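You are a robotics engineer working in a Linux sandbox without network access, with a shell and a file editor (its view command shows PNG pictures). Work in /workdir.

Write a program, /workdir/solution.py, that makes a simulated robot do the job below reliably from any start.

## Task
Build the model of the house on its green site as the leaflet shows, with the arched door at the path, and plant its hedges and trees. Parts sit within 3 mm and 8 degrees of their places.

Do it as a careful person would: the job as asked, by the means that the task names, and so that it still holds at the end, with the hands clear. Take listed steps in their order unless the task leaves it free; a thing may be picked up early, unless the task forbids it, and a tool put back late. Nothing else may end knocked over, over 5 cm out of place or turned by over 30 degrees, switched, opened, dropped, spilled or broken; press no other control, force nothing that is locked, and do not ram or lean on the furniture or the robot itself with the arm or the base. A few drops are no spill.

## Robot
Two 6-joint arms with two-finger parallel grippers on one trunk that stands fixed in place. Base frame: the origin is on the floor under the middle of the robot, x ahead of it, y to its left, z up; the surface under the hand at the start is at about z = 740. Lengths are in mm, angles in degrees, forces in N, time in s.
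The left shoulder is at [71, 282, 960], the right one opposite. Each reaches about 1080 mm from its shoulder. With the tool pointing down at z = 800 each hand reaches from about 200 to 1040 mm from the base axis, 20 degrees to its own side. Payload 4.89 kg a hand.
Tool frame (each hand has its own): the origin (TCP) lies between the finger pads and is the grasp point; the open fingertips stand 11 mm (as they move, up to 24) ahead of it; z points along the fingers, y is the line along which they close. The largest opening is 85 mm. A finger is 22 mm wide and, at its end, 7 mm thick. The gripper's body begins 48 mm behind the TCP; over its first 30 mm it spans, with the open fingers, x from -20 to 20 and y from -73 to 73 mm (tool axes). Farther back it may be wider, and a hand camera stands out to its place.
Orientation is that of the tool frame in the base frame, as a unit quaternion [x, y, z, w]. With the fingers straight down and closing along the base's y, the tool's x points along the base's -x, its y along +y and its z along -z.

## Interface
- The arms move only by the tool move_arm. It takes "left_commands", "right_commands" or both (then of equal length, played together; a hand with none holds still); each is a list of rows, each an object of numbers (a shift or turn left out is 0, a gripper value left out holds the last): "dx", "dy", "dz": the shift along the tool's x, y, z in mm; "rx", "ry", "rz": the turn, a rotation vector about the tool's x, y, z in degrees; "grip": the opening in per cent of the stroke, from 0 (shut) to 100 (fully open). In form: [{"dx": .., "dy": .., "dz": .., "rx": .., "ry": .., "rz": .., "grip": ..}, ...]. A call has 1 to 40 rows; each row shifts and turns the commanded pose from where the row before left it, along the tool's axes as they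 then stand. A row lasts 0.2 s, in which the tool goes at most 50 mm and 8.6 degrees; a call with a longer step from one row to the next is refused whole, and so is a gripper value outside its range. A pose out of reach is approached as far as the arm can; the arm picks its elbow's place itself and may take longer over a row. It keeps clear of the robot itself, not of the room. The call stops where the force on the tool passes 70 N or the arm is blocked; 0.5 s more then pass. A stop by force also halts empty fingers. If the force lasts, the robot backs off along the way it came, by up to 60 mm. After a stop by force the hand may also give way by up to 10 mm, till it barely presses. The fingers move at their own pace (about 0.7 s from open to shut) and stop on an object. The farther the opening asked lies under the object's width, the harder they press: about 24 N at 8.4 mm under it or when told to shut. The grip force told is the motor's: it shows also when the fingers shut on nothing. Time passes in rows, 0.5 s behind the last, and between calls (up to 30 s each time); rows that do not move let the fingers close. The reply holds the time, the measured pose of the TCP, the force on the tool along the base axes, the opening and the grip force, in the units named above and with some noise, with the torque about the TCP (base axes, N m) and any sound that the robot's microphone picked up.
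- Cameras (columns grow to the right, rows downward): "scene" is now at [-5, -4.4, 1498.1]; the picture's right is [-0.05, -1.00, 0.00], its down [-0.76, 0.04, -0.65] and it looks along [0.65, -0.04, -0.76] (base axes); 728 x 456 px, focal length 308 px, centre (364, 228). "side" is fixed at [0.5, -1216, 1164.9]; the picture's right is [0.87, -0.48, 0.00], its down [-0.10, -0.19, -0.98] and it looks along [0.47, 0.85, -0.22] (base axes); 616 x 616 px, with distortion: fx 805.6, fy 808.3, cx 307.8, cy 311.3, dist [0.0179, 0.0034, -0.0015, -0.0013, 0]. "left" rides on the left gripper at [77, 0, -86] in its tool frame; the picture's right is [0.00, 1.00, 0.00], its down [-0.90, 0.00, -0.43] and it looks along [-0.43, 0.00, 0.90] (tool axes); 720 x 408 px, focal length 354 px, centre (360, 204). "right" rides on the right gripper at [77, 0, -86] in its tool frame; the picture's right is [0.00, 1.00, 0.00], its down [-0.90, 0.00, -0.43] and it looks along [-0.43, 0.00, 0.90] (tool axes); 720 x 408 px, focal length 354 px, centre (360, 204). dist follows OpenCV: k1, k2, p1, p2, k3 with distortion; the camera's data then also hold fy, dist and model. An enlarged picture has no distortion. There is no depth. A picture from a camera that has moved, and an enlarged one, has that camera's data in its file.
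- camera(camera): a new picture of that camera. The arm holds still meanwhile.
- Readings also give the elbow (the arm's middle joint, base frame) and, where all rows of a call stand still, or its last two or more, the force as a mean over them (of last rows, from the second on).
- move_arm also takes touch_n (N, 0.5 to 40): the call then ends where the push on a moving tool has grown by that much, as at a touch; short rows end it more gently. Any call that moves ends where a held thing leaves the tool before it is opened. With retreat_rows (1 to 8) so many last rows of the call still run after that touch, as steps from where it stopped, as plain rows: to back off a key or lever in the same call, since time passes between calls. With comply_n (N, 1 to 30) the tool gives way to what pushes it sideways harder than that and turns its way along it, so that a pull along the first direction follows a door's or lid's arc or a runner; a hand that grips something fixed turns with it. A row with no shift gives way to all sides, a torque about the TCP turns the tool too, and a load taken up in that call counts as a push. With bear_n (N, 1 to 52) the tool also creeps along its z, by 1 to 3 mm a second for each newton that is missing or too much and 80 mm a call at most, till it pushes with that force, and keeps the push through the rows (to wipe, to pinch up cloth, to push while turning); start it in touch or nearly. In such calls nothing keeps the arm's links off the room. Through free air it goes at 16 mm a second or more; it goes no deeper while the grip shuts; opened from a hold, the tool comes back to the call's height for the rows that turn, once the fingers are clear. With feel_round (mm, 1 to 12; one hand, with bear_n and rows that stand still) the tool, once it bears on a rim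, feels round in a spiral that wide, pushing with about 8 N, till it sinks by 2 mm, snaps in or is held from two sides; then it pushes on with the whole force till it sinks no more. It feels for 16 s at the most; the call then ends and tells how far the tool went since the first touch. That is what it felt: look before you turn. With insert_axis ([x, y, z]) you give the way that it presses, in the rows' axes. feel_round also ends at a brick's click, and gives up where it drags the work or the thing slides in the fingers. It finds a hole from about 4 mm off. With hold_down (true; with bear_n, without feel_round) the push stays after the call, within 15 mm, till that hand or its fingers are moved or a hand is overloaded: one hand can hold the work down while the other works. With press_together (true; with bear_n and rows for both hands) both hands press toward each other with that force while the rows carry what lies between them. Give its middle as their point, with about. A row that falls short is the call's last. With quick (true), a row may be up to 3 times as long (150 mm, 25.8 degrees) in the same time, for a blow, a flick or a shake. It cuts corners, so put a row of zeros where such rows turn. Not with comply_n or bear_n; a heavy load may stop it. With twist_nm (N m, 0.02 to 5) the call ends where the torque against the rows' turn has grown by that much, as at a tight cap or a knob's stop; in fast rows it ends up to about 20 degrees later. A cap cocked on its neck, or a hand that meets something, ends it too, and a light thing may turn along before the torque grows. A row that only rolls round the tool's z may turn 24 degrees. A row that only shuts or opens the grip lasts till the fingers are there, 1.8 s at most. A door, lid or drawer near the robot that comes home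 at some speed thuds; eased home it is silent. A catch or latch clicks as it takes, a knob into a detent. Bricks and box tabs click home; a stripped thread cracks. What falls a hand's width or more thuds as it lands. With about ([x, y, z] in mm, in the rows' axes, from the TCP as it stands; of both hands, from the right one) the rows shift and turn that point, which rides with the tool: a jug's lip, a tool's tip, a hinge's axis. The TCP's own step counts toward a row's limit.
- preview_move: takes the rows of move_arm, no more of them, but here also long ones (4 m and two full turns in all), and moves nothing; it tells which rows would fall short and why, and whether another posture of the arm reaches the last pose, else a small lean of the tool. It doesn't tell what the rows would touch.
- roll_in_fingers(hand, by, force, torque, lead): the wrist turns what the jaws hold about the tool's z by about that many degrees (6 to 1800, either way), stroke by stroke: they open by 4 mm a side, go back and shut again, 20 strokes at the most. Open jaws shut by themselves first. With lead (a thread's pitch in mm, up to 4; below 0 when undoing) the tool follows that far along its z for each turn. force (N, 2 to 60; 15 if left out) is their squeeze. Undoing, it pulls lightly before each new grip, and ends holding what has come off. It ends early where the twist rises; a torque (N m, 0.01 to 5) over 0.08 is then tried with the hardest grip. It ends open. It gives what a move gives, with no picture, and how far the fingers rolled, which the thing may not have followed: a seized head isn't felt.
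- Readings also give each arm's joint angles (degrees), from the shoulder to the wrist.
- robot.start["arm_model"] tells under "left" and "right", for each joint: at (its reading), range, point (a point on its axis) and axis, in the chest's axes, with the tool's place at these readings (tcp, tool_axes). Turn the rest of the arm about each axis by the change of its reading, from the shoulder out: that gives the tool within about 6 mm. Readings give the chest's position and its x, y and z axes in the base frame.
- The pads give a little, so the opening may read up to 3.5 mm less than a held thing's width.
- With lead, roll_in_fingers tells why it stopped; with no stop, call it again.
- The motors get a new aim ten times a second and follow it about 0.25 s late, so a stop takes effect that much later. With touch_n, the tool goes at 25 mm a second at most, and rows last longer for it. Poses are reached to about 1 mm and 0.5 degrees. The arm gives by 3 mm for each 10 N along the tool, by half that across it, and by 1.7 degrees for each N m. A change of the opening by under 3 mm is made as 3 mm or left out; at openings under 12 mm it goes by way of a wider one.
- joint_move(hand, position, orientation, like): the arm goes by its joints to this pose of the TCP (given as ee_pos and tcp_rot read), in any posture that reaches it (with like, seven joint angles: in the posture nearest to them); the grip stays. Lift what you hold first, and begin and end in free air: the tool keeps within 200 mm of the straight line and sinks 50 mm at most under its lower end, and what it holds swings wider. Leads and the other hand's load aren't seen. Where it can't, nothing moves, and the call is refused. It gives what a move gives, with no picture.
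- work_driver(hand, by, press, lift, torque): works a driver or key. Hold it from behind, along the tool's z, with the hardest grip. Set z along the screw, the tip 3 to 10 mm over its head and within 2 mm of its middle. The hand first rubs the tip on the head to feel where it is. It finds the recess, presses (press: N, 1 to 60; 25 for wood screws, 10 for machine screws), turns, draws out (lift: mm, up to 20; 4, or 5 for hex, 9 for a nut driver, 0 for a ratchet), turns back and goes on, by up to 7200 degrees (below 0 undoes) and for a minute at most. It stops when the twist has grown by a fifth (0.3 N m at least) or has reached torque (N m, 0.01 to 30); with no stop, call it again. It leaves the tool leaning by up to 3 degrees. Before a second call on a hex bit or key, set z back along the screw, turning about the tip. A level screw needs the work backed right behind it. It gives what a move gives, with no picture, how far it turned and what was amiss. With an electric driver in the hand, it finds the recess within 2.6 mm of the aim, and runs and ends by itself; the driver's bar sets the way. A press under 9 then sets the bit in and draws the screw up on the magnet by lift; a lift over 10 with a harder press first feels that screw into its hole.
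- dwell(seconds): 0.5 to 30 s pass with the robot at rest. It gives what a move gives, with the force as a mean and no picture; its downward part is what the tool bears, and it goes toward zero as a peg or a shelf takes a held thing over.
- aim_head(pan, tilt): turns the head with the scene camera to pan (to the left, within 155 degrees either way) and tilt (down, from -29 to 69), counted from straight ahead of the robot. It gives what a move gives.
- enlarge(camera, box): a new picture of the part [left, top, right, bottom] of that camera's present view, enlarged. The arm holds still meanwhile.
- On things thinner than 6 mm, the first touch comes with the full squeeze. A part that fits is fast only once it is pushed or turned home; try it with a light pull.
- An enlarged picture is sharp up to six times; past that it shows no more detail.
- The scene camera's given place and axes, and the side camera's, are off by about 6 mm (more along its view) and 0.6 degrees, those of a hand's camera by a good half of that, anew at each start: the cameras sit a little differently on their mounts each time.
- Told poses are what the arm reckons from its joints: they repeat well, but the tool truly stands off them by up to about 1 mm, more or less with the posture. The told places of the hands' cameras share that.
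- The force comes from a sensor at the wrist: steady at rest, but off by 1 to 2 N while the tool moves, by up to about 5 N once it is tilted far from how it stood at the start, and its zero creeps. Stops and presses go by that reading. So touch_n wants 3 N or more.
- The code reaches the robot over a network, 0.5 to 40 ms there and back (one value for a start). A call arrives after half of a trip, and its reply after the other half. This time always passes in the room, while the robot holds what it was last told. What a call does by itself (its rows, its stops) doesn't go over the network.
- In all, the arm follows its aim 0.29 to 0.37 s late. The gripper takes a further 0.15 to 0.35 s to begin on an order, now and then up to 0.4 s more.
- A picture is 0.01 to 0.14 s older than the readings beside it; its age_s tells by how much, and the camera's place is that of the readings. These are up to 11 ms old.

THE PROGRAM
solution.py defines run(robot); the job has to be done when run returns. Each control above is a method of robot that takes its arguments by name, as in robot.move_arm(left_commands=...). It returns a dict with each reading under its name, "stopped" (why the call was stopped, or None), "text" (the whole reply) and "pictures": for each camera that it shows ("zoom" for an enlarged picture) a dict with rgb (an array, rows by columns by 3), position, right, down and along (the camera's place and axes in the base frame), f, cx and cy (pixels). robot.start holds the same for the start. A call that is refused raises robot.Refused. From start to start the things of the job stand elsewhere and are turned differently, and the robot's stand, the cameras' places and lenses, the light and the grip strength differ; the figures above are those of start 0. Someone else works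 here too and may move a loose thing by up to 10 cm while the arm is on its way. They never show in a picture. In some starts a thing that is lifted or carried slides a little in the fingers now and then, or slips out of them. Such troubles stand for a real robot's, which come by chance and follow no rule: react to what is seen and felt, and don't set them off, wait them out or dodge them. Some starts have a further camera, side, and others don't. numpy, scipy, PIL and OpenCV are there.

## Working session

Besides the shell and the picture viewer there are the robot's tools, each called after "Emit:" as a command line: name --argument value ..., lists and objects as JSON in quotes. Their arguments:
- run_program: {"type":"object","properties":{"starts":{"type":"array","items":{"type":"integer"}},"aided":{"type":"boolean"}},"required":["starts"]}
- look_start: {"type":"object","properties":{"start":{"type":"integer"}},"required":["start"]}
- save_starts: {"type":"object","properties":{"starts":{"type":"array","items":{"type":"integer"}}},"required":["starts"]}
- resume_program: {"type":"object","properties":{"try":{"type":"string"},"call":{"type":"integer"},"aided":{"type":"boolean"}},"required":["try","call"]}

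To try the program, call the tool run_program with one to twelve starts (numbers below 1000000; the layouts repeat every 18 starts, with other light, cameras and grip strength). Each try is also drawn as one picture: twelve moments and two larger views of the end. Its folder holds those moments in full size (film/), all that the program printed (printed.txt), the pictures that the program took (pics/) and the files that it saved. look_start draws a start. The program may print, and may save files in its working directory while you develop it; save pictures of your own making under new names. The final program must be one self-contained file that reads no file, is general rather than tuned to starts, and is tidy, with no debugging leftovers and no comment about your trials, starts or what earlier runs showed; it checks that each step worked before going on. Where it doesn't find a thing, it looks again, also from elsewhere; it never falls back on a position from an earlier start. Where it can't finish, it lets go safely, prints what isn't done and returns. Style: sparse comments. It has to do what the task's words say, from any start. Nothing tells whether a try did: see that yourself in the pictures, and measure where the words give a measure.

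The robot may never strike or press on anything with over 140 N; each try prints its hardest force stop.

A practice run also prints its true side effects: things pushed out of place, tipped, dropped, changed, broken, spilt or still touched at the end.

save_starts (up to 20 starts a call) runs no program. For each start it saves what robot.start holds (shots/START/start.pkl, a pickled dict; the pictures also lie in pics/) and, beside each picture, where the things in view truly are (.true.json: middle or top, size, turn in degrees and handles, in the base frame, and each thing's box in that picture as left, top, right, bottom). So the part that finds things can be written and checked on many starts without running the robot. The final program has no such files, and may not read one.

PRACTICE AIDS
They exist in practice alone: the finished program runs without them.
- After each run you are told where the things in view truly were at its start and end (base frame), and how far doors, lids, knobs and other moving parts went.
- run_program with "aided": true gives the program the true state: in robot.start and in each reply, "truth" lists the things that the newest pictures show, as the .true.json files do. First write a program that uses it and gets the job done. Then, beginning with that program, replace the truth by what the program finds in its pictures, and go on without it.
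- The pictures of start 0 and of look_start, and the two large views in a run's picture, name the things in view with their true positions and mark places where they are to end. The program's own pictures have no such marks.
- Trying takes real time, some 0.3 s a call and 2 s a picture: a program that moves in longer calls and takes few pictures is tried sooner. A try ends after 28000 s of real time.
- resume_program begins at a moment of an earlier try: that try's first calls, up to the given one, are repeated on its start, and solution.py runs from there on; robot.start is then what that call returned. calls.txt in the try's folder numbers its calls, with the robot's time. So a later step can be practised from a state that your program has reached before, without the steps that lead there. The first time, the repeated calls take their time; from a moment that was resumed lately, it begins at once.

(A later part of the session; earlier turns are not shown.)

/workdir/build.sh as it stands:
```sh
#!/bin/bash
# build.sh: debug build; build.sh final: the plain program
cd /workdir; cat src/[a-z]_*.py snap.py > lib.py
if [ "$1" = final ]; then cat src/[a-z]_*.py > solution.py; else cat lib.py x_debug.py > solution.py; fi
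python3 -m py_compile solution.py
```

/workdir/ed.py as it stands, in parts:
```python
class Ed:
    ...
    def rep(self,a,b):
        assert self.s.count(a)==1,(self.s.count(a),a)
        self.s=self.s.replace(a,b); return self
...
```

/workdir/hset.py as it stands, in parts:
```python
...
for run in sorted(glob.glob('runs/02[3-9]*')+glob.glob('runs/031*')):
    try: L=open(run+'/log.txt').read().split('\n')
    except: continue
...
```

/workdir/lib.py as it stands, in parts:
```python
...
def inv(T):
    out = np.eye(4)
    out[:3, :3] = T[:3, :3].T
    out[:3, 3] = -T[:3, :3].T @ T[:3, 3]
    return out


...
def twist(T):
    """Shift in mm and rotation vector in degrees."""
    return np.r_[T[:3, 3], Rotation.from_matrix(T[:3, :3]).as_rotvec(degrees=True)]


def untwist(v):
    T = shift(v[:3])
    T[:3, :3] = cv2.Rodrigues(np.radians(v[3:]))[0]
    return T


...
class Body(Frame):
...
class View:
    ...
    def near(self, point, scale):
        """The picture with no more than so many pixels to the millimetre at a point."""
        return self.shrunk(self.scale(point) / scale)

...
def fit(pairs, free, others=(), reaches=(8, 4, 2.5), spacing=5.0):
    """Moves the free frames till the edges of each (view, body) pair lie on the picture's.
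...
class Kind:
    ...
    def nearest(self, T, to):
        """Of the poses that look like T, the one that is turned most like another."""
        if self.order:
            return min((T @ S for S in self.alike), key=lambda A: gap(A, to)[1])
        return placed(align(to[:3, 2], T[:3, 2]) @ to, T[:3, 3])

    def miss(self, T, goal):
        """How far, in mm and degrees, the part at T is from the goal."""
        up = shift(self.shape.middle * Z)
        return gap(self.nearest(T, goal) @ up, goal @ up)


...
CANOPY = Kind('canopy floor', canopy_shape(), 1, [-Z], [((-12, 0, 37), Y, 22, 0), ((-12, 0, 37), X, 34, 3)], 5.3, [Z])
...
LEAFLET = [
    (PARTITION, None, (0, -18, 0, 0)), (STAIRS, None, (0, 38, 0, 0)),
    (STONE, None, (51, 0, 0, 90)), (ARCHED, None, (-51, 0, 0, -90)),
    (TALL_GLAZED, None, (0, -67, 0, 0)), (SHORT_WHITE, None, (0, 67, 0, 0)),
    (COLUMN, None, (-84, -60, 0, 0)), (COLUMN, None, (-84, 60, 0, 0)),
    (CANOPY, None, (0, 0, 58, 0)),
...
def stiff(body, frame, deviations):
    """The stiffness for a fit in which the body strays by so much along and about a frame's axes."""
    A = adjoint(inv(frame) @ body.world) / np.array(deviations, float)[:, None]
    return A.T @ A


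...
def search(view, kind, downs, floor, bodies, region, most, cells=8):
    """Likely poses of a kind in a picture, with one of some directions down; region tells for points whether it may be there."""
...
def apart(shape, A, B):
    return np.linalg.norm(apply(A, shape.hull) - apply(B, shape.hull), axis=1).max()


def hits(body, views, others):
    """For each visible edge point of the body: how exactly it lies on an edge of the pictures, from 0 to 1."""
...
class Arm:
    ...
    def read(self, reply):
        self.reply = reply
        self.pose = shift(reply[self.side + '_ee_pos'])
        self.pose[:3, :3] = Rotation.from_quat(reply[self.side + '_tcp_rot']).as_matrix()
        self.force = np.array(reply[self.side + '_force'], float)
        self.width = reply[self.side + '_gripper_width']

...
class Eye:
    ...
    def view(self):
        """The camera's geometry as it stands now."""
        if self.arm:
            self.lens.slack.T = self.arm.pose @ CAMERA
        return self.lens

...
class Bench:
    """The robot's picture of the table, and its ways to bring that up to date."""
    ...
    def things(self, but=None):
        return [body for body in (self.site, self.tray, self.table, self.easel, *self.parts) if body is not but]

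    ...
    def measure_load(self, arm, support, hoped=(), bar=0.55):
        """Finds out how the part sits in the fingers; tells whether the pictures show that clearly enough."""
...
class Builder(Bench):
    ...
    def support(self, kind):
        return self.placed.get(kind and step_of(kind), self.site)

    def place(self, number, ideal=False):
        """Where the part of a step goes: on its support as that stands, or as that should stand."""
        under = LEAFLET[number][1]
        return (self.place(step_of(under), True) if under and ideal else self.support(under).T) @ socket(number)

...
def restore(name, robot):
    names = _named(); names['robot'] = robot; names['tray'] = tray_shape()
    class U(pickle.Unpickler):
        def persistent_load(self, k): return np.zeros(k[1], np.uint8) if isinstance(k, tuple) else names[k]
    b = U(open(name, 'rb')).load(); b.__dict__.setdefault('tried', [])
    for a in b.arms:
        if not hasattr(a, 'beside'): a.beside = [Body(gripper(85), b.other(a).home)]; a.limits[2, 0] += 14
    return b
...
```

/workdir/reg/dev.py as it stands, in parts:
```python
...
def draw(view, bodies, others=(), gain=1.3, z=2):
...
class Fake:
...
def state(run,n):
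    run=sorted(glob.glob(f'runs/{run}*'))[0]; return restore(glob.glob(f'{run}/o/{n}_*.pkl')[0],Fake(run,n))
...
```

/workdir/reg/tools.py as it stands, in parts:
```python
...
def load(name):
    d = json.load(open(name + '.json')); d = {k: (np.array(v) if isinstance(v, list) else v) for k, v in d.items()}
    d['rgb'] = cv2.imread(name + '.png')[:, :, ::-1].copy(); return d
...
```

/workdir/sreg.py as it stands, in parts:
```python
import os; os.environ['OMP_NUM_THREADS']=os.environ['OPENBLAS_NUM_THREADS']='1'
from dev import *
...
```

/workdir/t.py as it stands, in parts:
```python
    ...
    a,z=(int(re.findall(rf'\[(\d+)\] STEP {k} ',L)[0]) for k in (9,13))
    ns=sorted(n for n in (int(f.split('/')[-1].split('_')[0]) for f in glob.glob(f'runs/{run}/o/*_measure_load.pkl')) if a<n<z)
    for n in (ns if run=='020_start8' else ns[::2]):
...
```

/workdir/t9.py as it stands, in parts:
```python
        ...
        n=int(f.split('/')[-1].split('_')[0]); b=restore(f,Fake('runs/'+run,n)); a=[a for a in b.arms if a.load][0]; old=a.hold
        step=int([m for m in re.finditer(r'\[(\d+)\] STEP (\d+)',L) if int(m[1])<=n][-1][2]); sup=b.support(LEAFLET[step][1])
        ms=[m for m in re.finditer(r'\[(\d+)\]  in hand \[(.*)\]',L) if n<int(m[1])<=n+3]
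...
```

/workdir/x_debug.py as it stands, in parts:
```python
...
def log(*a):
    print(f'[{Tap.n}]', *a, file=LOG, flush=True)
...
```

```bash
cd /workdir; cat > t29.py <<'E'
from dev import *
import lib
def measure(self, part, poses, frame, deviations, support, views):
    others, tried = self.things(part), []
    for T in poses[:2]:
      for stages in (((2.6,(2.5,)),),((2.6,(2,1.5)),),((2.6,(4,2.5)),)):
        body = Body(part.shape, T)
        h0=hits(body, views, others) - 0.45
        for scale, reaches in stages:
            fit([(view.near(body.middle, scale), body) for view in views], {body: stiff(body, frame, deviations)}, others, reaches)
        h=hits(body, views, others) - 0.45
        print(stages,twist(inv(self.site.T)@T),f'{h0.sum():.1f}/{len(h0)}','->',twist(inv(self.site.T)@body.T),f'{h.sum():.1f}/{len(h)}',round(apart(part.shape,body.T,poses[0]),1))
    ims=[draw(v,[Body(part.shape,poses[1])],others,z=2) for v in views]; cv2.imwrite('v/a.jpg',ims[1])
    print([round(v.scale(part.middle),2) for v in views])
    return M(self, part, poses, frame, deviations, support, views)
M=Bench.measure; Bench.measure=measure
for n in (439,496,458):
    b=state('036_start461821',n); arm=b.arms[0]; goal=arm.load.kind.nearest(b.place(12),arm.load.T)
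    print(n); b.measure_load(arm,b.support(CANOPY),[goal],0.8)
E
python3 t29.py
```

```text
439
((2.6, (2.5,)),) [ 1.25 67.28 61.46  0.36  0.05  0.11] 69.3/279 -> [ 1.25 67.45 60.64  0.77 -0.15  0.29] 121.4/268 1.1
((2.6, (2, 1.5)),) [ 1.25 67.28 61.46  0.36  0.05  0.11] 69.3/279 -> [ 1.13 67.36 60.54  0.69 -0.03  0.26] 123.8/269 1.1
((2.6, (4, 2.5)),) [ 1.25 67.28 61.46  0.36  0.05  0.11] 69.3/279 -> [ 0.93 67.43 60.41  0.77  0.17  0.25] 119.7/263 1.2
((2.6, (2.5,)),) [-0.49 67.28 61.    0.05  0.1   0.16] 58.6/313 -> [ 0.58 67.2  60.59  0.5  -0.18  0.26] 113.3/246 1.4
((2.6, (2, 1.5)),) [-0.49 67.28 61.    0.05  0.1   0.16] 58.6/313 -> [ 0.05 66.82 60.53  0.13 -0.07  0.27] 107.3/238 1.7
((2.6, (4, 2.5)),) [-0.49 67.28 61.    0.05  0.1   0.16] 58.6/313 -> [ 0.23 67.11 60.41  0.43  0.13  0.26] 110.7/240 1.5
[np.float64(1.9), np.float64(2.42), np.float64(2.7)]
496
((2.6, (2.5,)),) [ 1.13 67.12 61.08  0.12 -0.   -0.1 ] 75.9/278 -> [ 1.18 66.97 60.58  0.46 -0.1  -0.06] 116.5/257 0.8
((2.6, (2, 1.5)),) [ 1.13 67.12 61.08  0.12 -0.   -0.1 ] 75.9/278 -> [ 1.02 66.86 60.51  0.35  0.04 -0.04] 111.1/246 0.8
((2.6, (4, 2.5)),) [ 1.13 67.12 61.08  0.12 -0.   -0.1 ] 75.9/278 -> [ 1.06 66.93 60.45  0.43  0.02 -0.05] 112.9/249 0.8
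((2.6, (2.5,)),) [ 0.55 67.   60.82  0.01  0.14 -0.24] 86.7/292 -> [ 1.15 66.91 60.48  0.44 -0.03 -0.15] 117.4/259 0.8
((2.6, (2, 1.5)),) [ 0.55 67.   60.82  0.01  0.14 -0.24] 86.7/292 -> [ 1.09 66.83 60.47  0.34 -0.   -0.09] 110.8/245 0.8
((2.6, (4, 2.5)),) [ 0.55 67.   60.82  0.01  0.14 -0.24] 86.7/292 -> [ 1.08 66.82 60.46  0.33  0.01 -0.08] 111.6/247 0.8
[np.float64(1.9), np.float64(2.42), np.float64(2.69)]
458
((2.6, (2.5,)),) [ 1.55 67.09 61.17  0.1  -0.16  0.07] 76.4/274 -> [ 1.4  67.08 60.62  0.48 -0.25  0.08] 119.1/261 0.8
((2.6, (2, 1.5)),) [ 1.55 67.09 61.17  0.1  -0.16  0.07] 76.4/274 -> [ 1.19 67.   60.51  0.42 -0.05  0.06] 114.4/251 0.9
((2.6, (4, 2.5)),) [ 1.55 67.09 61.17  0.1  -0.16  0.07] 76.4/274 -> [ 1.06 67.06 60.44  0.47  0.07  0.07] 117.1/257 1.1
((2.6, (2.5,)),) [ 0.13 66.86 60.9   0.01  0.12 -0.06] 88.6/267 -> [ 0.15 67.08 60.44  0.51  0.06  0.03] 114.8/250 1.7
((2.6, (2, 1.5)),) [ 0.13 66.86 60.9   0.01  0.12 -0.06] 88.6/267 -> [ 0.17 66.95 60.44  0.37  0.06  0.05] 111.4/243 1.7
((2.6, (4, 2.5)),) [ 0.13 66.86 60.9   0.01  0.12 -0.06] 88.6/267 -> [ 0.17 67.05 60.43  0.46  0.07  0.06] 112.8/246 1.7
[np.float64(1.9), np.float64(2.42), np.float64(2.7)]
```

View /workdir/v/a.jpg

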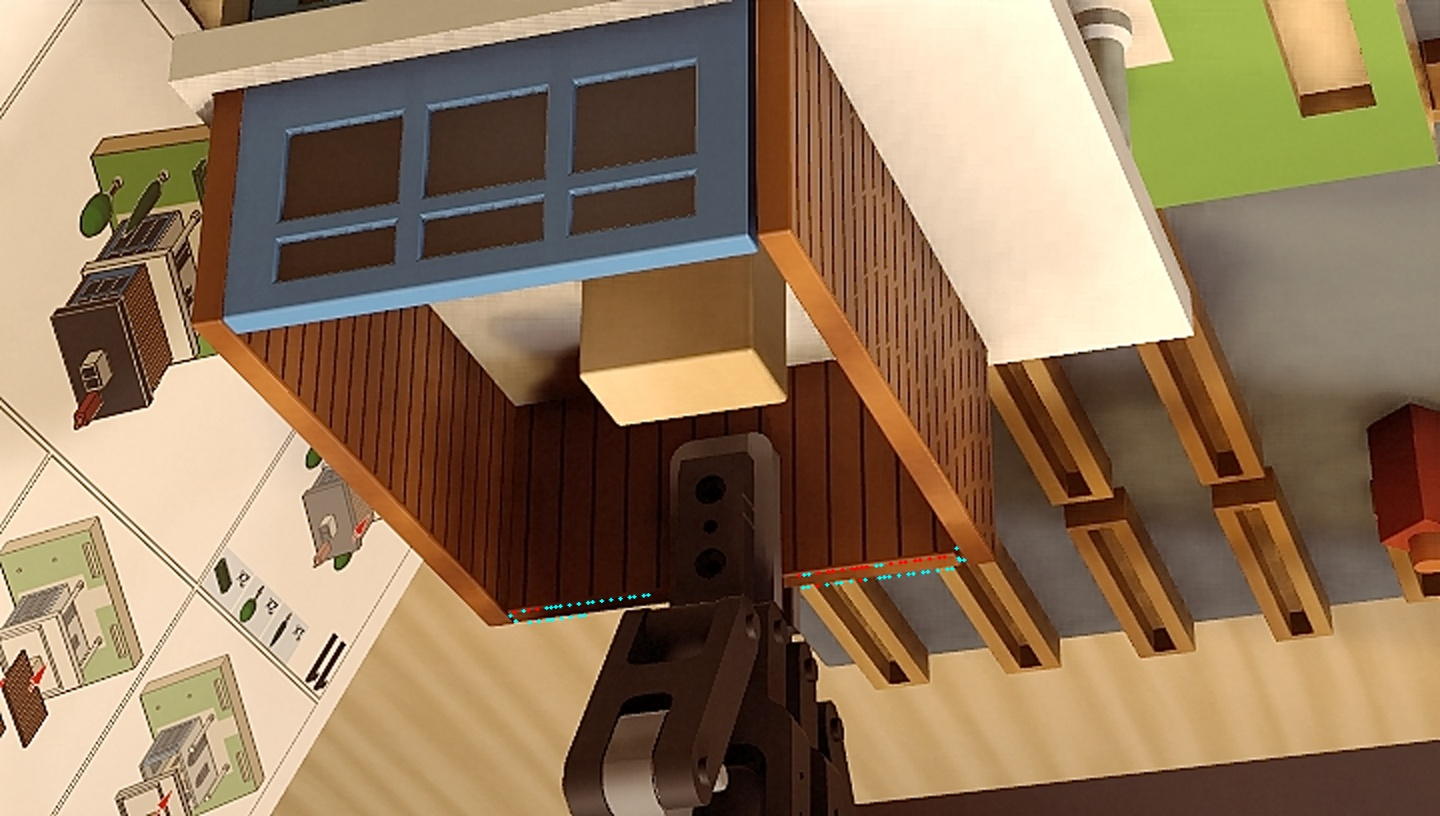

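```bash
cd /workdir; rm -rf src_v4; cp -r src src_v4; cp lib.py lib_old.py; python3 - <<'E'
from ed import Ed
with Ed('src/f_bench.py') as e:
    e.rep("""        others, tried = self.things(part), []
        for T in poses:
            body = Body(part.shape, T)
            for scale, reaches in ((1.0, (3,)), (2.6, (4, 2.5))):
""","""        others, tried, rough, fine = self.things(part), [], (1.0, (3,)), (2.6, (4, 2.5))
        for T, stages in [(T, (rough, fine)) for T in poses] + [(T, (fine,)) for T in poses[:2]]:
            body = Body(part.shape, T)
            for scale, reaches in stages:
""")
E
./build.sh; cat > mreg.py <<'E'
import os; os.environ['OMP_NUM_THREADS']=os.environ['OPENBLAS_NUM_THREADS']='1'
from dev import *
import re
cv2.setNumThreads(1)
runs=sorted(glob.glob('runs/036_*'))
for run in runs[int(sys.argv[1])::int(sys.argv[2])]:
    L=open(run+'/log.txt').read().split('\n'); cnt=0
    for n in sorted(int(f.split('/')[-1].split('_')[0]) for f in glob.glob(run+'/o/*_measure_load.pkl')):
        i=next(i for i,l in enumerate(L) if re.match(r'\[\d+\]  measure',l) and int(l[1:l.index(']')])>n)
        step=int([re.search(r'STEP (\d+)',l)[1] for l in L[:i] if 'STEP' in l][-1])
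        seat=bool(re.search(r'send . \d+ 8 miss',L[i-1]))
        old=np.array(re.search(r'\d \[(.*?)\]',L[i])[1].split(),float); e0=float(re.search(r'measure (\S+)/',L[i])[1])
        r=sorted(glob.glob(run))[0]; b=restore(f'{r}/o/{n}_measure_load.pkl',Fake(r,n)); arm=next(a for a in b.arms if a.load)
        got=[]; M=b.measure
        def m(*a): r=M(*a); got.append((r.edges,a[0].T.copy())); return r
        b.measure=m
        b.measure_load(arm,b.support(LEAFLET[step][1]),[arm.load.kind.nearest(b.place(step),arm.load.T)] if seat else [],0.8 if seat else 0.55)
        e1,T=got[0]; d=arm.load.kind.miss(T,b.site.T@untwist(old)); cnt+=1
        if d[0]>1 or d[1]>1.2: print(run[14:],n,step,arm.load.kind.name,'seat' if seat else '',f'{e0:.2f}->{e1:.2f}',np.round(d,1),old,twist(inv(b.site.T)@T).round(1),flush=True)
    print(run,cnt,'done',flush=True)
E
(timeout 540 python3 mreg.py 0 2 > s0.txt 2>&1 & timeout 540 python3 mreg.py 1 2 > s1.txt 2>&1; wait); cat s0.txt s1.txt
```

```text
369736 459 12 short slatted wall seat 0.91->0.88 [1.7 2. ] [ 1.8 67.9 62.   0.6 -1.9 -0.1] [-0.1 67.9 60.6  0.6  0.1 -0.2]
runs/036_start369736 44 done
461821 439 12 short slatted wall seat 0.89->0.94 [1.6 2.3] [ 1.1 66.9 61.9  0.2 -2.   0.3] [ 1.1 67.9 60.7  1.2  0.1  0.3]
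461821 458 12 short slatted wall seat 0.89->0.94 [1.9 2.2] [ 3.6 66.8 62.1  0.2 -2.1  0. ] [ 1.3 67.3 60.7  0.8  0.   0.1]
461821 477 12 short slatted wall seat 0.91->0.96 [2.1 2.1] [ 3.3 67.  62.2  0.2 -2.1 -0.1] [ 0.8 67.4 60.8  0.6 -0.1 -0.1]
461821 496 12 short slatted wall seat 0.92->0.95 [4.9 2.2] [-2.5 66.7 62.   0.2 -2.2 -0.1] [ 1.2 67.1 60.7  0.6 -0.  -0. ]
runs/036_start461821 48 done
514539 405 11 low glazed wall seat 0.90->0.90 [0.9 1.7] [  0.8 -66.4  61.3   0.6   0.3   0.8] [  0.5 -68.   61.4  -1.1   0.5   0.8]
514539 440 12 short slatted wall seat 0.88->0.91 [1.7 2. ] [ 2.7 67.2 62.   0.  -2.1  0.1] [ 0.8 67.3 60.6  0.2 -0.1  0. ]
runs/036_start514539 42 done
532116 444 12 short slatted wall seat 0.88->0.93 [4.7 2.3] [-2.9 65.6 62.  -0.  -2.3 -0.4] [ 0.6 65.9 60.8  0.3 -0.1 -0.4]
532116 463 12 short slatted wall seat 0.89->0.90 [1.8 2.3] [ 2.3 65.6 62.2 -0.1 -2.2 -0.2] [ 0.2 66.2 60.8  0.4  0.  -0.1]
runs/036_start532116 44 done
runs/036_start618449 42 done
405606 440 12 short slatted wall seat 0.85->0.92 [4.1 2.3] [-2.3 67.3 61.7  0.5 -2.3 -0.1] [ 0.5 67.  60.6  0.3  0.  -0.1]
405606 459 12 short slatted wall seat 0.86->0.91 [4.8 0.3] [-4.7 67.6 60.5  0.8 -0.  -0.1] [ 0.1 67.8 60.5  1.1  0.  -0.1]
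runs/036_start405606 42 done
466764 439 12 short slatted wall seat 0.90->0.92 [3.2 0.2] [ 2.8 66.9 60.7  0.7 -0.1 -0.5] [-0.5 67.2 60.7  0.9  0.  -0.4]
runs/036_start466764 40 done
runs/036_start517690 45 done
runs/036_start578830 42 done
runs/036_start795781 41 done
```

```bash
cd /workdir; echo 0.2 > drop.txt; ./build.sh; df -h /workdir | tail -1; du -sh runs
```

```text
/dev/vda        252G   16G   66G  19% /
14G	runs
```

Emit:
run_program --starts '[601,602,603,604,605,606,607,608,609,610]' --aided true

```text
start 601: the simulator could not run this start; take another

start 602: the program ran to its end; ended at 2790 s after 851 calls; force stops 0; side effects: none; picture: runs/037_start602/film.png
truly, at the start (base frame, mm): arched wall middle [763.0, 292.0, 788.0], turned -90.0 degrees; stone wall middle [720.0, 292.0, 788.0], turned -90.0 degrees; long slatted wall middle [677.0, 292.0, 782.0], turned -90.0 degrees; long slatted wall middle [634.0, 292.0, 782.0], turned -90.0 degrees; short white wall middle [763.0, 434.0, 788.0], turned -90.0 degrees; tall glazed wall middle [720.0, 434.0, 788.0], turned -90.0 degrees; short slatted wall middle [677.0, 434.0, 782.0], turned -90.0 degrees; low glazed wall middle [634.0, 434.0, 782.0], turned -90.0 degrees; partition middle [591.0, 434.0, 784.0], turned -90.0 degrees; staircase middle [462.0, 331.0, 779.0], turned 176.0 degrees; porch column middle [515.0, 456.0, 790.0], turned -90.0 degrees; porch column middle [515.0, 404.0, 790.0], turned -90.0 degrees; canopy floor middle [687.0, -246.0, 777.0], turned -174.0 degrees; flat roof middle [530.0, -222.0, 768.0], turned -90.0 degrees; chimney middle [557.0, 367.0, 774.0], turned -85.0 degrees; hedge middle [488.0, 133.0, 764.0], turned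 -108.0 degrees
truly, at the end (base frame, mm): arched wall middle [649.0, 50.0, 799.0], turned -90.0 degrees; stone wall middle [751.0, 49.0, 799.0], turned -90.0 degrees; long slatted wall middle [755.0, 196.0, 772.0], turned 1.0 degrees; long slatted wall middle [752.0, 49.0, 862.0], turned 90.0 degrees; short white wall middle [701.0, 116.0, 799.0], turned 180.0 degrees; tall glazed wall middle [701.0, -18.0, 799.0], turned 180.0 degrees; short slatted wall middle [677.0, 434.0, 782.0], turned -90.0 degrees; low glazed wall middle [634.0, 434.0, 782.0], turned -90.0 degrees; partition middle [700.0, 31.0, 795.0], turned 0.0 degrees; staircase middle [700.0, 87.0, 795.0], turned -90.0 degrees; porch column middle [617.0, 109.0, 797.0], turned -90.0 degrees; porch column middle [616.0, -10.0, 797.0], turned -90.0 degrees; canopy floor middle [683.0, 49.0, 852.0], turned -90.0 degrees; flat roof middle [530.0, -222.0, 768.0], turned -90.0 degrees; chimney middle [557.0, 367.0, 774.0], turned -85.0 degrees; hedge middle [488.0, 133.0, 764.0], turned -108.0 degrees
partition: it is not where it was
partition: it is not where it was
partition: it is not where it was
partition: it is not where it was
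long slatted wall: it is not where it was
long slatted wall: it is not to be seen
long slatted wall: there is no room to grip it
long slatted wall: there is no room to grip it
long slatted wall: there is no room to grip it
long slatted wall: there is no room to grip it
long slatted wall: there is no room to grip it
Stopped: there is no room to grip it
Not in place: long slatted wall, low glazed wall, short slatted wall, roof, chimney, cypress, round tree, round tree, hedge, hedge
8839s real, cpu 4224, 851 calls, placed 10

start 603: the program ran to its end; ended at 1605 s after 751 calls; force stops 0; side effects: none; picture: runs/037_start603/film.png
truly, at the start (base frame, mm): arched wall middle [763.0, 142.0, 788.0], turned -90.0 degrees; stone wall middle [720.0, 142.0, 788.0], turned -90.0 degrees; long slatted wall middle [677.0, 142.0, 782.0], turned -90.0 degrees; long slatted wall middle [634.0, 142.0, 782.0], turned -90.0 degrees; short white wall middle [763.0, 284.0, 788.0], turned -90.0 degrees; tall glazed wall middle [720.0, 284.0, 788.0], turned -90.0 degrees; short slatted wall middle [677.0, 284.0, 782.0], turned -90.0 degrees; low glazed wall middle [634.0, 284.0, 782.0], turned -90.0 degrees; partition middle [591.0, 284.0, 784.0], turned -90.0 degrees; staircase middle [505.0, 183.0, 779.0], turned 65.0 degrees; porch column middle [515.0, 306.0, 790.0], turned -90.0 degrees; porch column middle [515.0, 254.0, 790.0], turned -90.0 degrees; canopy floor middle [703.0, -372.0, 777.0], turned -90.0 degrees; flat roof middle [519.0, -362.0, 768.0], turned 77.0 degrees; chimney middle [565.0, 185.0, 774.0], turned -90.0 degrees; hedge middle [462.0, 37.0, 764.0], turned -21.0 degrees
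truly, at the end (base frame, mm): arched wall middle [649.0, -100.0, 799.0], turned -90.0 degrees; stone wall middle [751.0, -100.0, 799.0], turned -90.0 degrees; long slatted wall middle [751.0, -101.0, 862.0], turned 90.0 degrees; long slatted wall middle [649.0, -100.0, 862.0], turned 90.0 degrees; short white wall middle [700.0, -33.0, 799.0], turned 0.0 degrees; tall glazed wall middle [700.0, -167.0, 799.0], turned -180.0 degrees; short slatted wall middle [699.0, -34.0, 862.0], turned 180.0 degrees; low glazed wall middle [700.0, -167.0, 862.0], turned 180.0 degrees; partition middle [700.0, -118.0, 795.0], turned 0.0 degrees; staircase middle [700.0, -62.0, 795.0], turned -90.0 degrees; porch column middle [616.0, -40.0, 797.0], turned -105.0 degrees; porch column middle [616.0, -160.0, 797.0], turned -30.0 degrees; canopy floor middle [682.0, -101.0, 852.0], turned -90.0 degrees; flat roof middle [700.0, -101.0, 900.0], turned -90.0 degrees; chimney middle [727.0, -55.0, 913.0], turned 0.0 degrees; hedge middle [462.0, 37.0, 764.0], turned -21.0 degrees
cypress: there is no room to grip it
Stopped: the rows must be a list of 1 to 40 entries
Not in place: round tree, round tree, hedge, hedge
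5130s real, cpu 1131, 750 calls, placed 16

start 604: the program ran to its end; ended at 1392 s after 733 calls; force stops 0; side effects: none; picture: runs/037_start604/film.png
truly, at the start (base frame, mm): arched wall middle [763.0, 192.0, 788.0], turned -90.0 degrees; stone wall middle [720.0, 192.0, 788.0], turned -90.0 degrees; long slatted wall middle [677.0, 192.0, 782.0], turned -90.0 degrees; long slatted wall middle [634.0, 192.0, 782.0], turned -90.0 degrees; short white wall middle [763.0, 334.0, 788.0], turned -90.0 degrees; tall glazed wall middle [720.0, 334.0, 788.0], turned -90.0 degrees; short slatted wall middle [677.0, 334.0, 782.0], turned -90.0 degrees; low glazed wall middle [634.0, 334.0, 782.0], turned -90.0 degrees; partition middle [591.0, 334.0, 784.0], turned -90.0 degrees; staircase middle [550.0, 190.0, 779.0], turned -111.0 degrees; porch column middle [515.0, 356.0, 790.0], turned -90.0 degrees; porch column middle [515.0, 304.0, 790.0], turned -90.0 degrees; canopy floor middle [686.0, -337.0, 777.0], turned 73.0 degrees; flat roof middle [482.0, -333.0, 768.0], turned 87.0 degrees; chimney middle [603.0, 245.0, 774.0], turned 124.0 degrees; hedge middle [497.0, -37.0, 764.0], turned -111.0 degrees
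truly, at the end (base frame, mm): arched wall middle [649.0, -50.0, 799.0], turned -90.0 degrees; stone wall middle [751.0, -50.0, 799.0], turned -90.0 degrees; long slatted wall middle [751.0, -50.0, 862.0], turned 90.0 degrees; long slatted wall middle [648.0, -50.0, 862.0], turned -90.0 degrees; short white wall middle [699.0, 17.0, 799.0], turned -180.0 degrees; tall glazed wall middle [699.0, -117.0, 799.0], turned 0.0 degrees; short slatted wall middle [700.0, 17.0, 862.0], turned 180.0 degrees; low glazed wall middle [699.0, -117.0, 862.0], turned 180.0 degrees; partition middle [700.0, -68.0, 795.0], turned 0.0 degrees; staircase middle [700.0, -12.0, 795.0], turned -90.0 degrees; porch column middle [616.0, 10.0, 797.0], turned -90.0 degrees; porch column middle [616.0, -110.0, 797.0], turned -90.0 degrees; canopy floor middle [681.0, -50.0, 852.0], turned -90.0 degrees; flat roof middle [700.0, -50.0, 900.0], turned -90.0 degrees; chimney middle [728.0, -4.0, 913.0], turned -180.0 degrees; hedge middle [573.0, 25.0, 780.0], turned -90.0 degrees
The house is built and planted.
4076s real, cpu 731, 733 calls, placed 20

start 605: the program ran to its end; ended at 1685 s after 833 calls; force stops 0; side effects: none; picture: runs/037_start605/film.png
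truly, at the start (base frame, mm): arched wall middle [863.0, 242.0, 788.0], turned -90.0 degrees; stone wall middle [820.0, 242.0, 788.0], turned -90.0 degrees; long slatted wall middle [777.0, 242.0, 782.0], turned -90.0 degrees; long slatted wall middle [734.0, 242.0, 782.0], turned -90.0 degrees; short white wall middle [863.0, 384.0, 788.0], turned -90.0 degrees; tall glazed wall middle [820.0, 384.0, 788.0], turned -90.0 degrees; short slatted wall middle [777.0, 384.0, 782.0], turned -90.0 degrees; low glazed wall middle [734.0, 384.0, 782.0], turned -90.0 degrees; partition middle [691.0, 384.0, 784.0], turned -90.0 degrees; staircase middle [539.0, 413.0, 774.0], turned -81.0 degrees; porch column middle [615.0, 406.0, 790.0], turned -90.0 degrees; porch column middle [615.0, 354.0, 790.0], turned -90.0 degrees; canopy floor middle [803.0, -272.0, 777.0], turned -90.0 degrees; flat roof middle [615.0, -269.0, 768.0], turned -177.0 degrees; chimney middle [667.0, 326.0, 774.0], turned -86.0 degrees; hedge middle [562.0, 111.0, 764.0], turned -60.0 degrees
truly, at the end (base frame, mm): arched wall middle [749.0, 0.0, 799.0], turned -90.0 degrees; stone wall middle [851.0, 0.0, 799.0], turned 90.0 degrees; long slatted wall middle [850.0, 0.0, 862.0], turned -90.0 degrees; long slatted wall middle [748.0, 0.0, 862.0], turned -90.0 degrees; short white wall middle [799.0, 67.0, 799.0], turned 0.0 degrees; tall glazed wall middle [800.0, -67.0, 799.0], turned 0.0 degrees; short slatted wall middle [800.0, 67.0, 862.0], turned 0.0 degrees; low glazed wall middle [799.0, -67.0, 862.0], turned 0.0 degrees; partition middle [799.0, -18.0, 795.0], turned 0.0 degrees; staircase middle [800.0, 38.0, 795.0], turned -90.0 degrees; porch column middle [716.0, 60.0, 797.0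], turned -65.0 degrees; porch column middle [716.0, -60.0, 797.0], turned -90.0 degrees; canopy floor middle [781.0, 0.0, 852.0], turned -90.0 degrees; flat roof middle [800.0, -1.0, 900.0], turned -90.0 degrees; chimney middle [828.0, 45.0, 913.0], turned -90.0 degrees; hedge middle [672.0, 75.0, 780.0], turned -90.0 degrees
The house is built and planted.
5051s real, cpu 1031, 833 calls, placed 20

start 606: the program ran to its end; ended at 1476 s after 767 calls; force stops 0; side effects: none; picture: runs/037_start606/film.png
truly, at the start (base frame, mm): arched wall middle [763.0, 142.0, 788.0], turned -90.0 degrees; stone wall middle [720.0, 142.0, 788.0], turned -90.0 degrees; long slatted wall middle [677.0, 142.0, 782.0], turned -90.0 degrees; long slatted wall middle [634.0, 142.0, 782.0], turned -90.0 degrees; short white wall middle [763.0, 284.0, 788.0], turned -90.0 degrees; tall glazed wall middle [720.0, 284.0, 788.0], turned -90.0 degrees; short slatted wall middle [677.0, 284.0, 782.0], turned -90.0 degrees; low glazed wall middle [634.0, 284.0, 782.0], turned -90.0 degrees; partition middle [591.0, 284.0, 784.0], turned -90.0 degrees; staircase middle [514.0, 88.0, 779.0], turned -47.0 degrees; porch column middle [515.0, 306.0, 790.0], turned -90.0 degrees; porch column middle [515.0, 254.0, 790.0], turned -90.0 degrees; canopy floor middle [692.0, -358.0, 777.0], turned 180.0 degrees; flat roof middle [530.0, -372.0, 768.0], turned -90.0 degrees; chimney middle [570.0, 223.0, 774.0], turned -10.0 degrees; hedge middle [477.0, -8.0, 764.0], turned 123.0 degrees
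truly, at the end (base frame, mm): arched wall middle [649.0, -100.0, 799.0], turned -90.0 degrees; stone wall middle [751.0, -100.0, 799.0], turned 90.0 degrees; long slatted wall middle [750.0, -101.0, 862.0], turned -90.0 degrees; long slatted wall middle [648.0, -101.0, 862.0], turned -90.0 degrees; short white wall middle [700.0, -33.0, 799.0], turned 0.0 degrees; tall glazed wall middle [700.0, -167.0, 799.0], turned 0.0 degrees; short slatted wall middle [700.0, -34.0, 862.0], turned -180.0 degrees; low glazed wall middle [700.0, -168.0, 862.0], turned 0.0 degrees; partition middle [700.0, -118.0, 795.0], turned 0.0 degrees; staircase middle [700.0, -62.0, 795.0], turned -90.0 degrees; porch column middle [616.0, -40.0, 797.0], turned -90.0 degrees; porch column middle [616.0, -160.0, 797.0], turned -90.0 degrees; canopy floor middle [681.0, -101.0, 852.0], turned -90.0 degrees; flat roof middle [700.0, -100.0, 900.0], turned -90.0 degrees; chimney middle [728.0, -54.0, 913.0], turned 90.0 degrees; hedge middle [573.0, -25.0, 780.0], turned -90.0 degrees
hedge: the grip missed
The house is built and planted.
4435s real, cpu 815, 767 calls, placed 20

start 607: the program ran to its end; ended at 1554 s after 802 calls; force stops 0; side effects: none; picture: runs/037_start607/film.png
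truly, at the start (base frame, mm): arched wall middle [813.0, 142.0, 788.0], turned -90.0 degrees; stone wall middle [770.0, 142.0, 788.0], turned -90.0 degrees; long slatted wall middle [727.0, 142.0, 782.0], turned -90.0 degrees; long slatted wall middle [684.0, 142.0, 782.0], turned -90.0 degrees; short white wall middle [813.0, 284.0, 788.0], turned -90.0 degrees; tall glazed wall middle [770.0, 284.0, 788.0], turned -90.0 degrees; short slatted wall middle [727.0, 284.0, 782.0], turned -90.0 degrees; low glazed wall middle [684.0, 284.0, 782.0], turned -90.0 degrees; partition middle [641.0, 284.0, 784.0], turned -90.0 degrees; staircase middle [543.0, 181.0, 779.0], turned 54.0 degrees; porch column middle [565.0, 306.0, 790.0], turned -90.0 degrees; porch column middle [565.0, 254.0, 790.0], turned -90.0 degrees; canopy floor middle [753.0, -372.0, 777.0], turned -90.0 degrees; flat roof middle [580.0, -372.0, 768.0], turned -90.0 degrees; chimney middle [633.0, 215.0, 774.0], turned -50.0 degrees; hedge middle [529.0, -50.0, 764.0], turned 134.0 degrees
truly, at the end (base frame, mm): arched wall middle [699.0, -100.0, 799.0], turned -90.0 degrees; stone wall middle [801.0, -100.0, 799.0], turned -90.0 degrees; long slatted wall middle [801.0, -100.0, 862.0], turned 90.0 degrees; long slatted wall middle [698.0, -100.0, 862.0], turned -90.0 degrees; short white wall middle [750.0, -33.0, 799.0], turned 180.0 degrees; tall glazed wall middle [750.0, -167.0, 799.0], turned 180.0 degrees; short slatted wall middle [749.0, -33.0, 862.0], turned -180.0 degrees; low glazed wall middle [750.0, -167.0, 862.0], turned 0.0 degrees; partition middle [750.0, -118.0, 795.0], turned 180.0 degrees; staircase middle [750.0, -62.0, 795.0], turned -90.0 degrees; porch column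 middle [666.0, -40.0, 797.0], turned -90.0 degrees; porch column middle [666.0, -160.0, 797.0], turned -90.0 degrees; canopy floor middle [732.0, -100.0, 852.0], turned -90.0 degrees; flat roof middle [749.0, -100.0, 900.0], turned -90.0 degrees; chimney middle [777.0, -55.0, 913.0], turned 0.0 degrees; hedge middle [623.0, -25.0, 780.0], turned 90.0 degrees
short slatted wall: it does not sit right
hedge: the fingers met something
The house is built and planted.
4122s real, cpu 724, 802 calls, placed 20

start 608: the program ran to its end; ended at 1556 s after 791 calls; force stops 0; side effects: none; picture: runs/037_start608/film.png
truly, at the start (base frame, mm): arched wall middle [763.0, 292.0, 788.0], turned -90.0 degrees; stone wall middle [720.0, 292.0, 788.0], turned -90.0 degrees; long slatted wall middle [677.0, 292.0, 782.0], turned -90.0 degrees; long slatted wall middle [634.0, 292.0, 782.0], turned -90.0 degrees; short white wall middle [763.0, 434.0, 788.0], turned -90.0 degrees; tall glazed wall middle [720.0, 434.0, 788.0], turned -90.0 degrees; short slatted wall middle [677.0, 434.0, 782.0], turned -90.0 degrees; low glazed wall middle [634.0, 434.0, 782.0], turned -90.0 degrees; partition middle [591.0, 434.0, 784.0], turned -90.0 degrees; staircase middle [468.0, 328.0, 779.0], turned -94.0 degrees; porch column middle [515.0, 456.0, 790.0], turned -90.0 degrees; porch column middle [515.0, 404.0, 790.0], turned -90.0 degrees; canopy floor middle [703.0, -222.0, 777.0], turned -90.0 degrees; flat roof middle [530.0, -222.0, 768.0], turned -90.0 degrees; chimney middle [577.0, 370.0, 774.0], turned 162.0 degrees; hedge middle [513.0, 159.0, 764.0], turned 95.0 degrees
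truly, at the end (base frame, mm): arched wall middle [649.0, 50.0, 799.0], turned -90.0 degrees; stone wall middle [751.0, 50.0, 799.0], turned -90.0 degrees; long slatted wall middle [751.0, 50.0, 862.0], turned -90.0 degrees; long slatted wall middle [649.0, 50.0, 862.0], turned -90.0 degrees; short white wall middle [700.0, 117.0, 799.0], turned 180.0 degrees; tall glazed wall middle [700.0, -17.0, 799.0], turned -180.0 degrees; short slatted wall middle [699.0, 116.0, 862.0], turned 180.0 degrees; low glazed wall middle [700.0, -18.0, 862.0], turned 0.0 degrees; partition middle [700.0, 32.0, 795.0], turned 0.0 degrees; staircase middle [700.0, 88.0, 795.0], turned -90.0 degrees; porch column middle [616.0, 110.0, 797.0], turned -90.0 degrees; porch column middle [616.0, -10.0, 797.0], turned -90.0 degrees; canopy floor middle [682.0, 49.0, 852.0], turned -90.0 degrees; flat roof middle [699.0, 49.0, 900.0], turned -90.0 degrees; chimney middle [727.0, 95.0, 913.0], turned -90.0 degrees; hedge middle [573.0, 125.0, 780.0], turned 90.0 degrees
The house is built and planted.
4600s real, cpu 855, 791 calls, placed 20

start 609: the program ran to its end; ended at 1728 s after 848 calls; force stops 0; side effects: none; picture: runs/037_start609/film.png
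truly, at the start (base frame, mm): arched wall middle [763.0, 192.0, 788.0], turned -90.0 degrees; stone wall middle [720.0, 192.0, 788.0], turned -90.0 degrees; long slatted wall middle [677.0, 192.0, 782.0], turned -90.0 degrees; long slatted wall middle [634.0, 192.0, 782.0], turned -90.0 degrees; short white wall middle [763.0, 334.0, 788.0], turned -90.0 degrees; tall glazed wall middle [720.0, 334.0, 788.0], turned -90.0 degrees; short slatted wall middle [677.0, 334.0, 782.0], turned -90.0 degrees; low glazed wall middle [634.0, 334.0, 782.0], turned -90.0 degrees; partition middle [591.0, 334.0, 784.0], turned -90.0 degrees; staircase middle [473.0, 364.0, 779.0], turned -166.0 degrees; porch column middle [515.0, 356.0, 790.0], turned -90.0 degrees; porch column middle [515.0, 304.0, 790.0], turned -90.0 degrees; canopy floor middle [703.0, -322.0, 777.0], turned -90.0 degrees; flat roof middle [530.0, -322.0, 768.0], turned -90.0 degrees; chimney middle [580.0, 247.0, 774.0], turned 50.0 degrees; hedge middle [496.0, 58.0, 764.0], turned -111.0 degrees
truly, at the end (base frame, mm): arched wall middle [649.0, -50.0, 799.0], turned -90.0 degrees; stone wall middle [751.0, -50.0, 799.0], turned -90.0 degrees; long slatted wall middle [751.0, -50.0, 862.0], turned -90.0 degrees; long slatted wall middle [649.0, -50.0, 862.0], turned 90.0 degrees; short white wall middle [700.0, 17.0, 799.0], turned -180.0 degrees; tall glazed wall middle [700.0, -117.0, 799.0], turned 0.0 degrees; short slatted wall middle [700.0, 17.0, 862.0], turned 0.0 degrees; low glazed wall middle [700.0, -119.0, 862.0], turned -180.0 degrees; partition middle [700.0, -68.0, 795.0], turned 0.0 degrees; staircase middle [700.0, -12.0, 795.0], turned -90.0 degrees; porch column middle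 [616.0, 10.0, 797.0], turned -90.0 degrees; porch column middle [616.0, -110.0, 797.0], turned -90.0 degrees; canopy floor middle [682.0, -50.0, 852.0], turned -90.0 degrees; flat roof middle [700.0, -54.0, 901.0], turned -90.0 degrees; chimney middle [728.0, -8.0, 913.0], turned 90.0 degrees; hedge middle [573.0, 25.0, 780.0], turned -90.0 degrees
The house is built and planted.
5484s real, cpu 1248, 848 calls, placed 20

start 610: the program ran to its end; ended at 2178 s after 943 calls; force stops 0; side effects: none; picture: runs/037_start610/film.png
truly, at the start (base frame, mm): arched wall middle [763.0, 192.0, 788.0], turned -90.0 degrees; stone wall middle [720.0, 192.0, 788.0], turned -90.0 degrees; long slatted wall middle [677.0, 192.0, 782.0], turned -90.0 degrees; long slatted wall middle [634.0, 192.0, 782.0], turned -90.0 degrees; short white wall middle [763.0, 334.0, 788.0], turned -90.0 degrees; tall glazed wall middle [720.0, 334.0, 788.0], turned -90.0 degrees; short slatted wall middle [677.0, 334.0, 782.0], turned -90.0 degrees; low glazed wall middle [634.0, 334.0, 782.0], turned -90.0 degrees; partition middle [591.0, 334.0, 784.0], turned -90.0 degrees; staircase middle [509.0, 173.0, 779.0], turned 115.0 degrees; porch column middle [515.0, 356.0, 790.0], turned -90.0 degrees; porch column middle [515.0, 304.0, 790.0], turned -90.0 degrees; canopy floor middle [694.0, -317.0, 777.0], turned 11.0 degrees; flat roof middle [530.0, -322.0, 768.0], turned -90.0 degrees; chimney middle [568.0, 258.0, 774.0], turned 139.0 degrees; hedge middle [473.0, 98.0, 764.0], turned -62.0 degrees
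truly, at the end (base frame, mm): arched wall middle [649.0, -50.0, 799.0], turned -90.0 degrees; stone wall middle [751.0, -50.0, 799.0], turned 90.0 degrees; long slatted wall middle [751.0, -51.0, 862.0], turned -90.0 degrees; long slatted wall middle [649.0, -51.0, 862.0], turned -90.0 degrees; short white wall middle [700.0, 17.0, 799.0], turned 0.0 degrees; tall glazed wall middle [700.0, -117.0, 799.0], turned 0.0 degrees; short slatted wall middle [700.0, 16.0, 862.0], turned 180.0 degrees; low glazed wall middle [701.0, -118.0, 862.0], turned 0.0 degrees; partition middle [700.0, -68.0, 795.0], turned 0.0 degrees; staircase middle [701.0, -12.0, 795.0], turned -90.0 degrees; porch column middle [616.0, 10.0, 797.0], turned -42.0 degrees; porch column middle [616.0, -110.0, 797.0], turned -90.0 degrees; canopy floor middle [682.0, -51.0, 852.0], turned -90.0 degrees; flat roof middle [700.0, -51.0, 900.0], turned -90.0 degrees; chimney middle [736.0, 105.0, 761.0], turned -129.0 degrees; hedge middle [473.0, 98.0, 764.0], turned -62.0 degrees
chimney: there is no room to grip it
chimney: there is no room to grip it
chimney: there is no room to grip it
chimney: there is no room to grip it
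chimney: there is no room to grip it
chimney: there is no room to grip it
chimney: there is no room to grip it
chimney: there is no room to grip it
chimney: there is no room to grip it
chimney: there is no room to grip it
chimney: there is no room to grip it
chimney: there is no room to grip it
chimney: there is no room to grip it
chimney: there is no room to grip it
chimney: there is no room to grip it
chimney: there is no room to grip it
chimney: there is no room to grip it
chimney: there is no room to grip it
Stopped: there is no room to grip it
Not in place: chimney, cypress, round tree, round tree, hedge, hedge
5219s real, cpu 1081, 943 calls, placed 14
```

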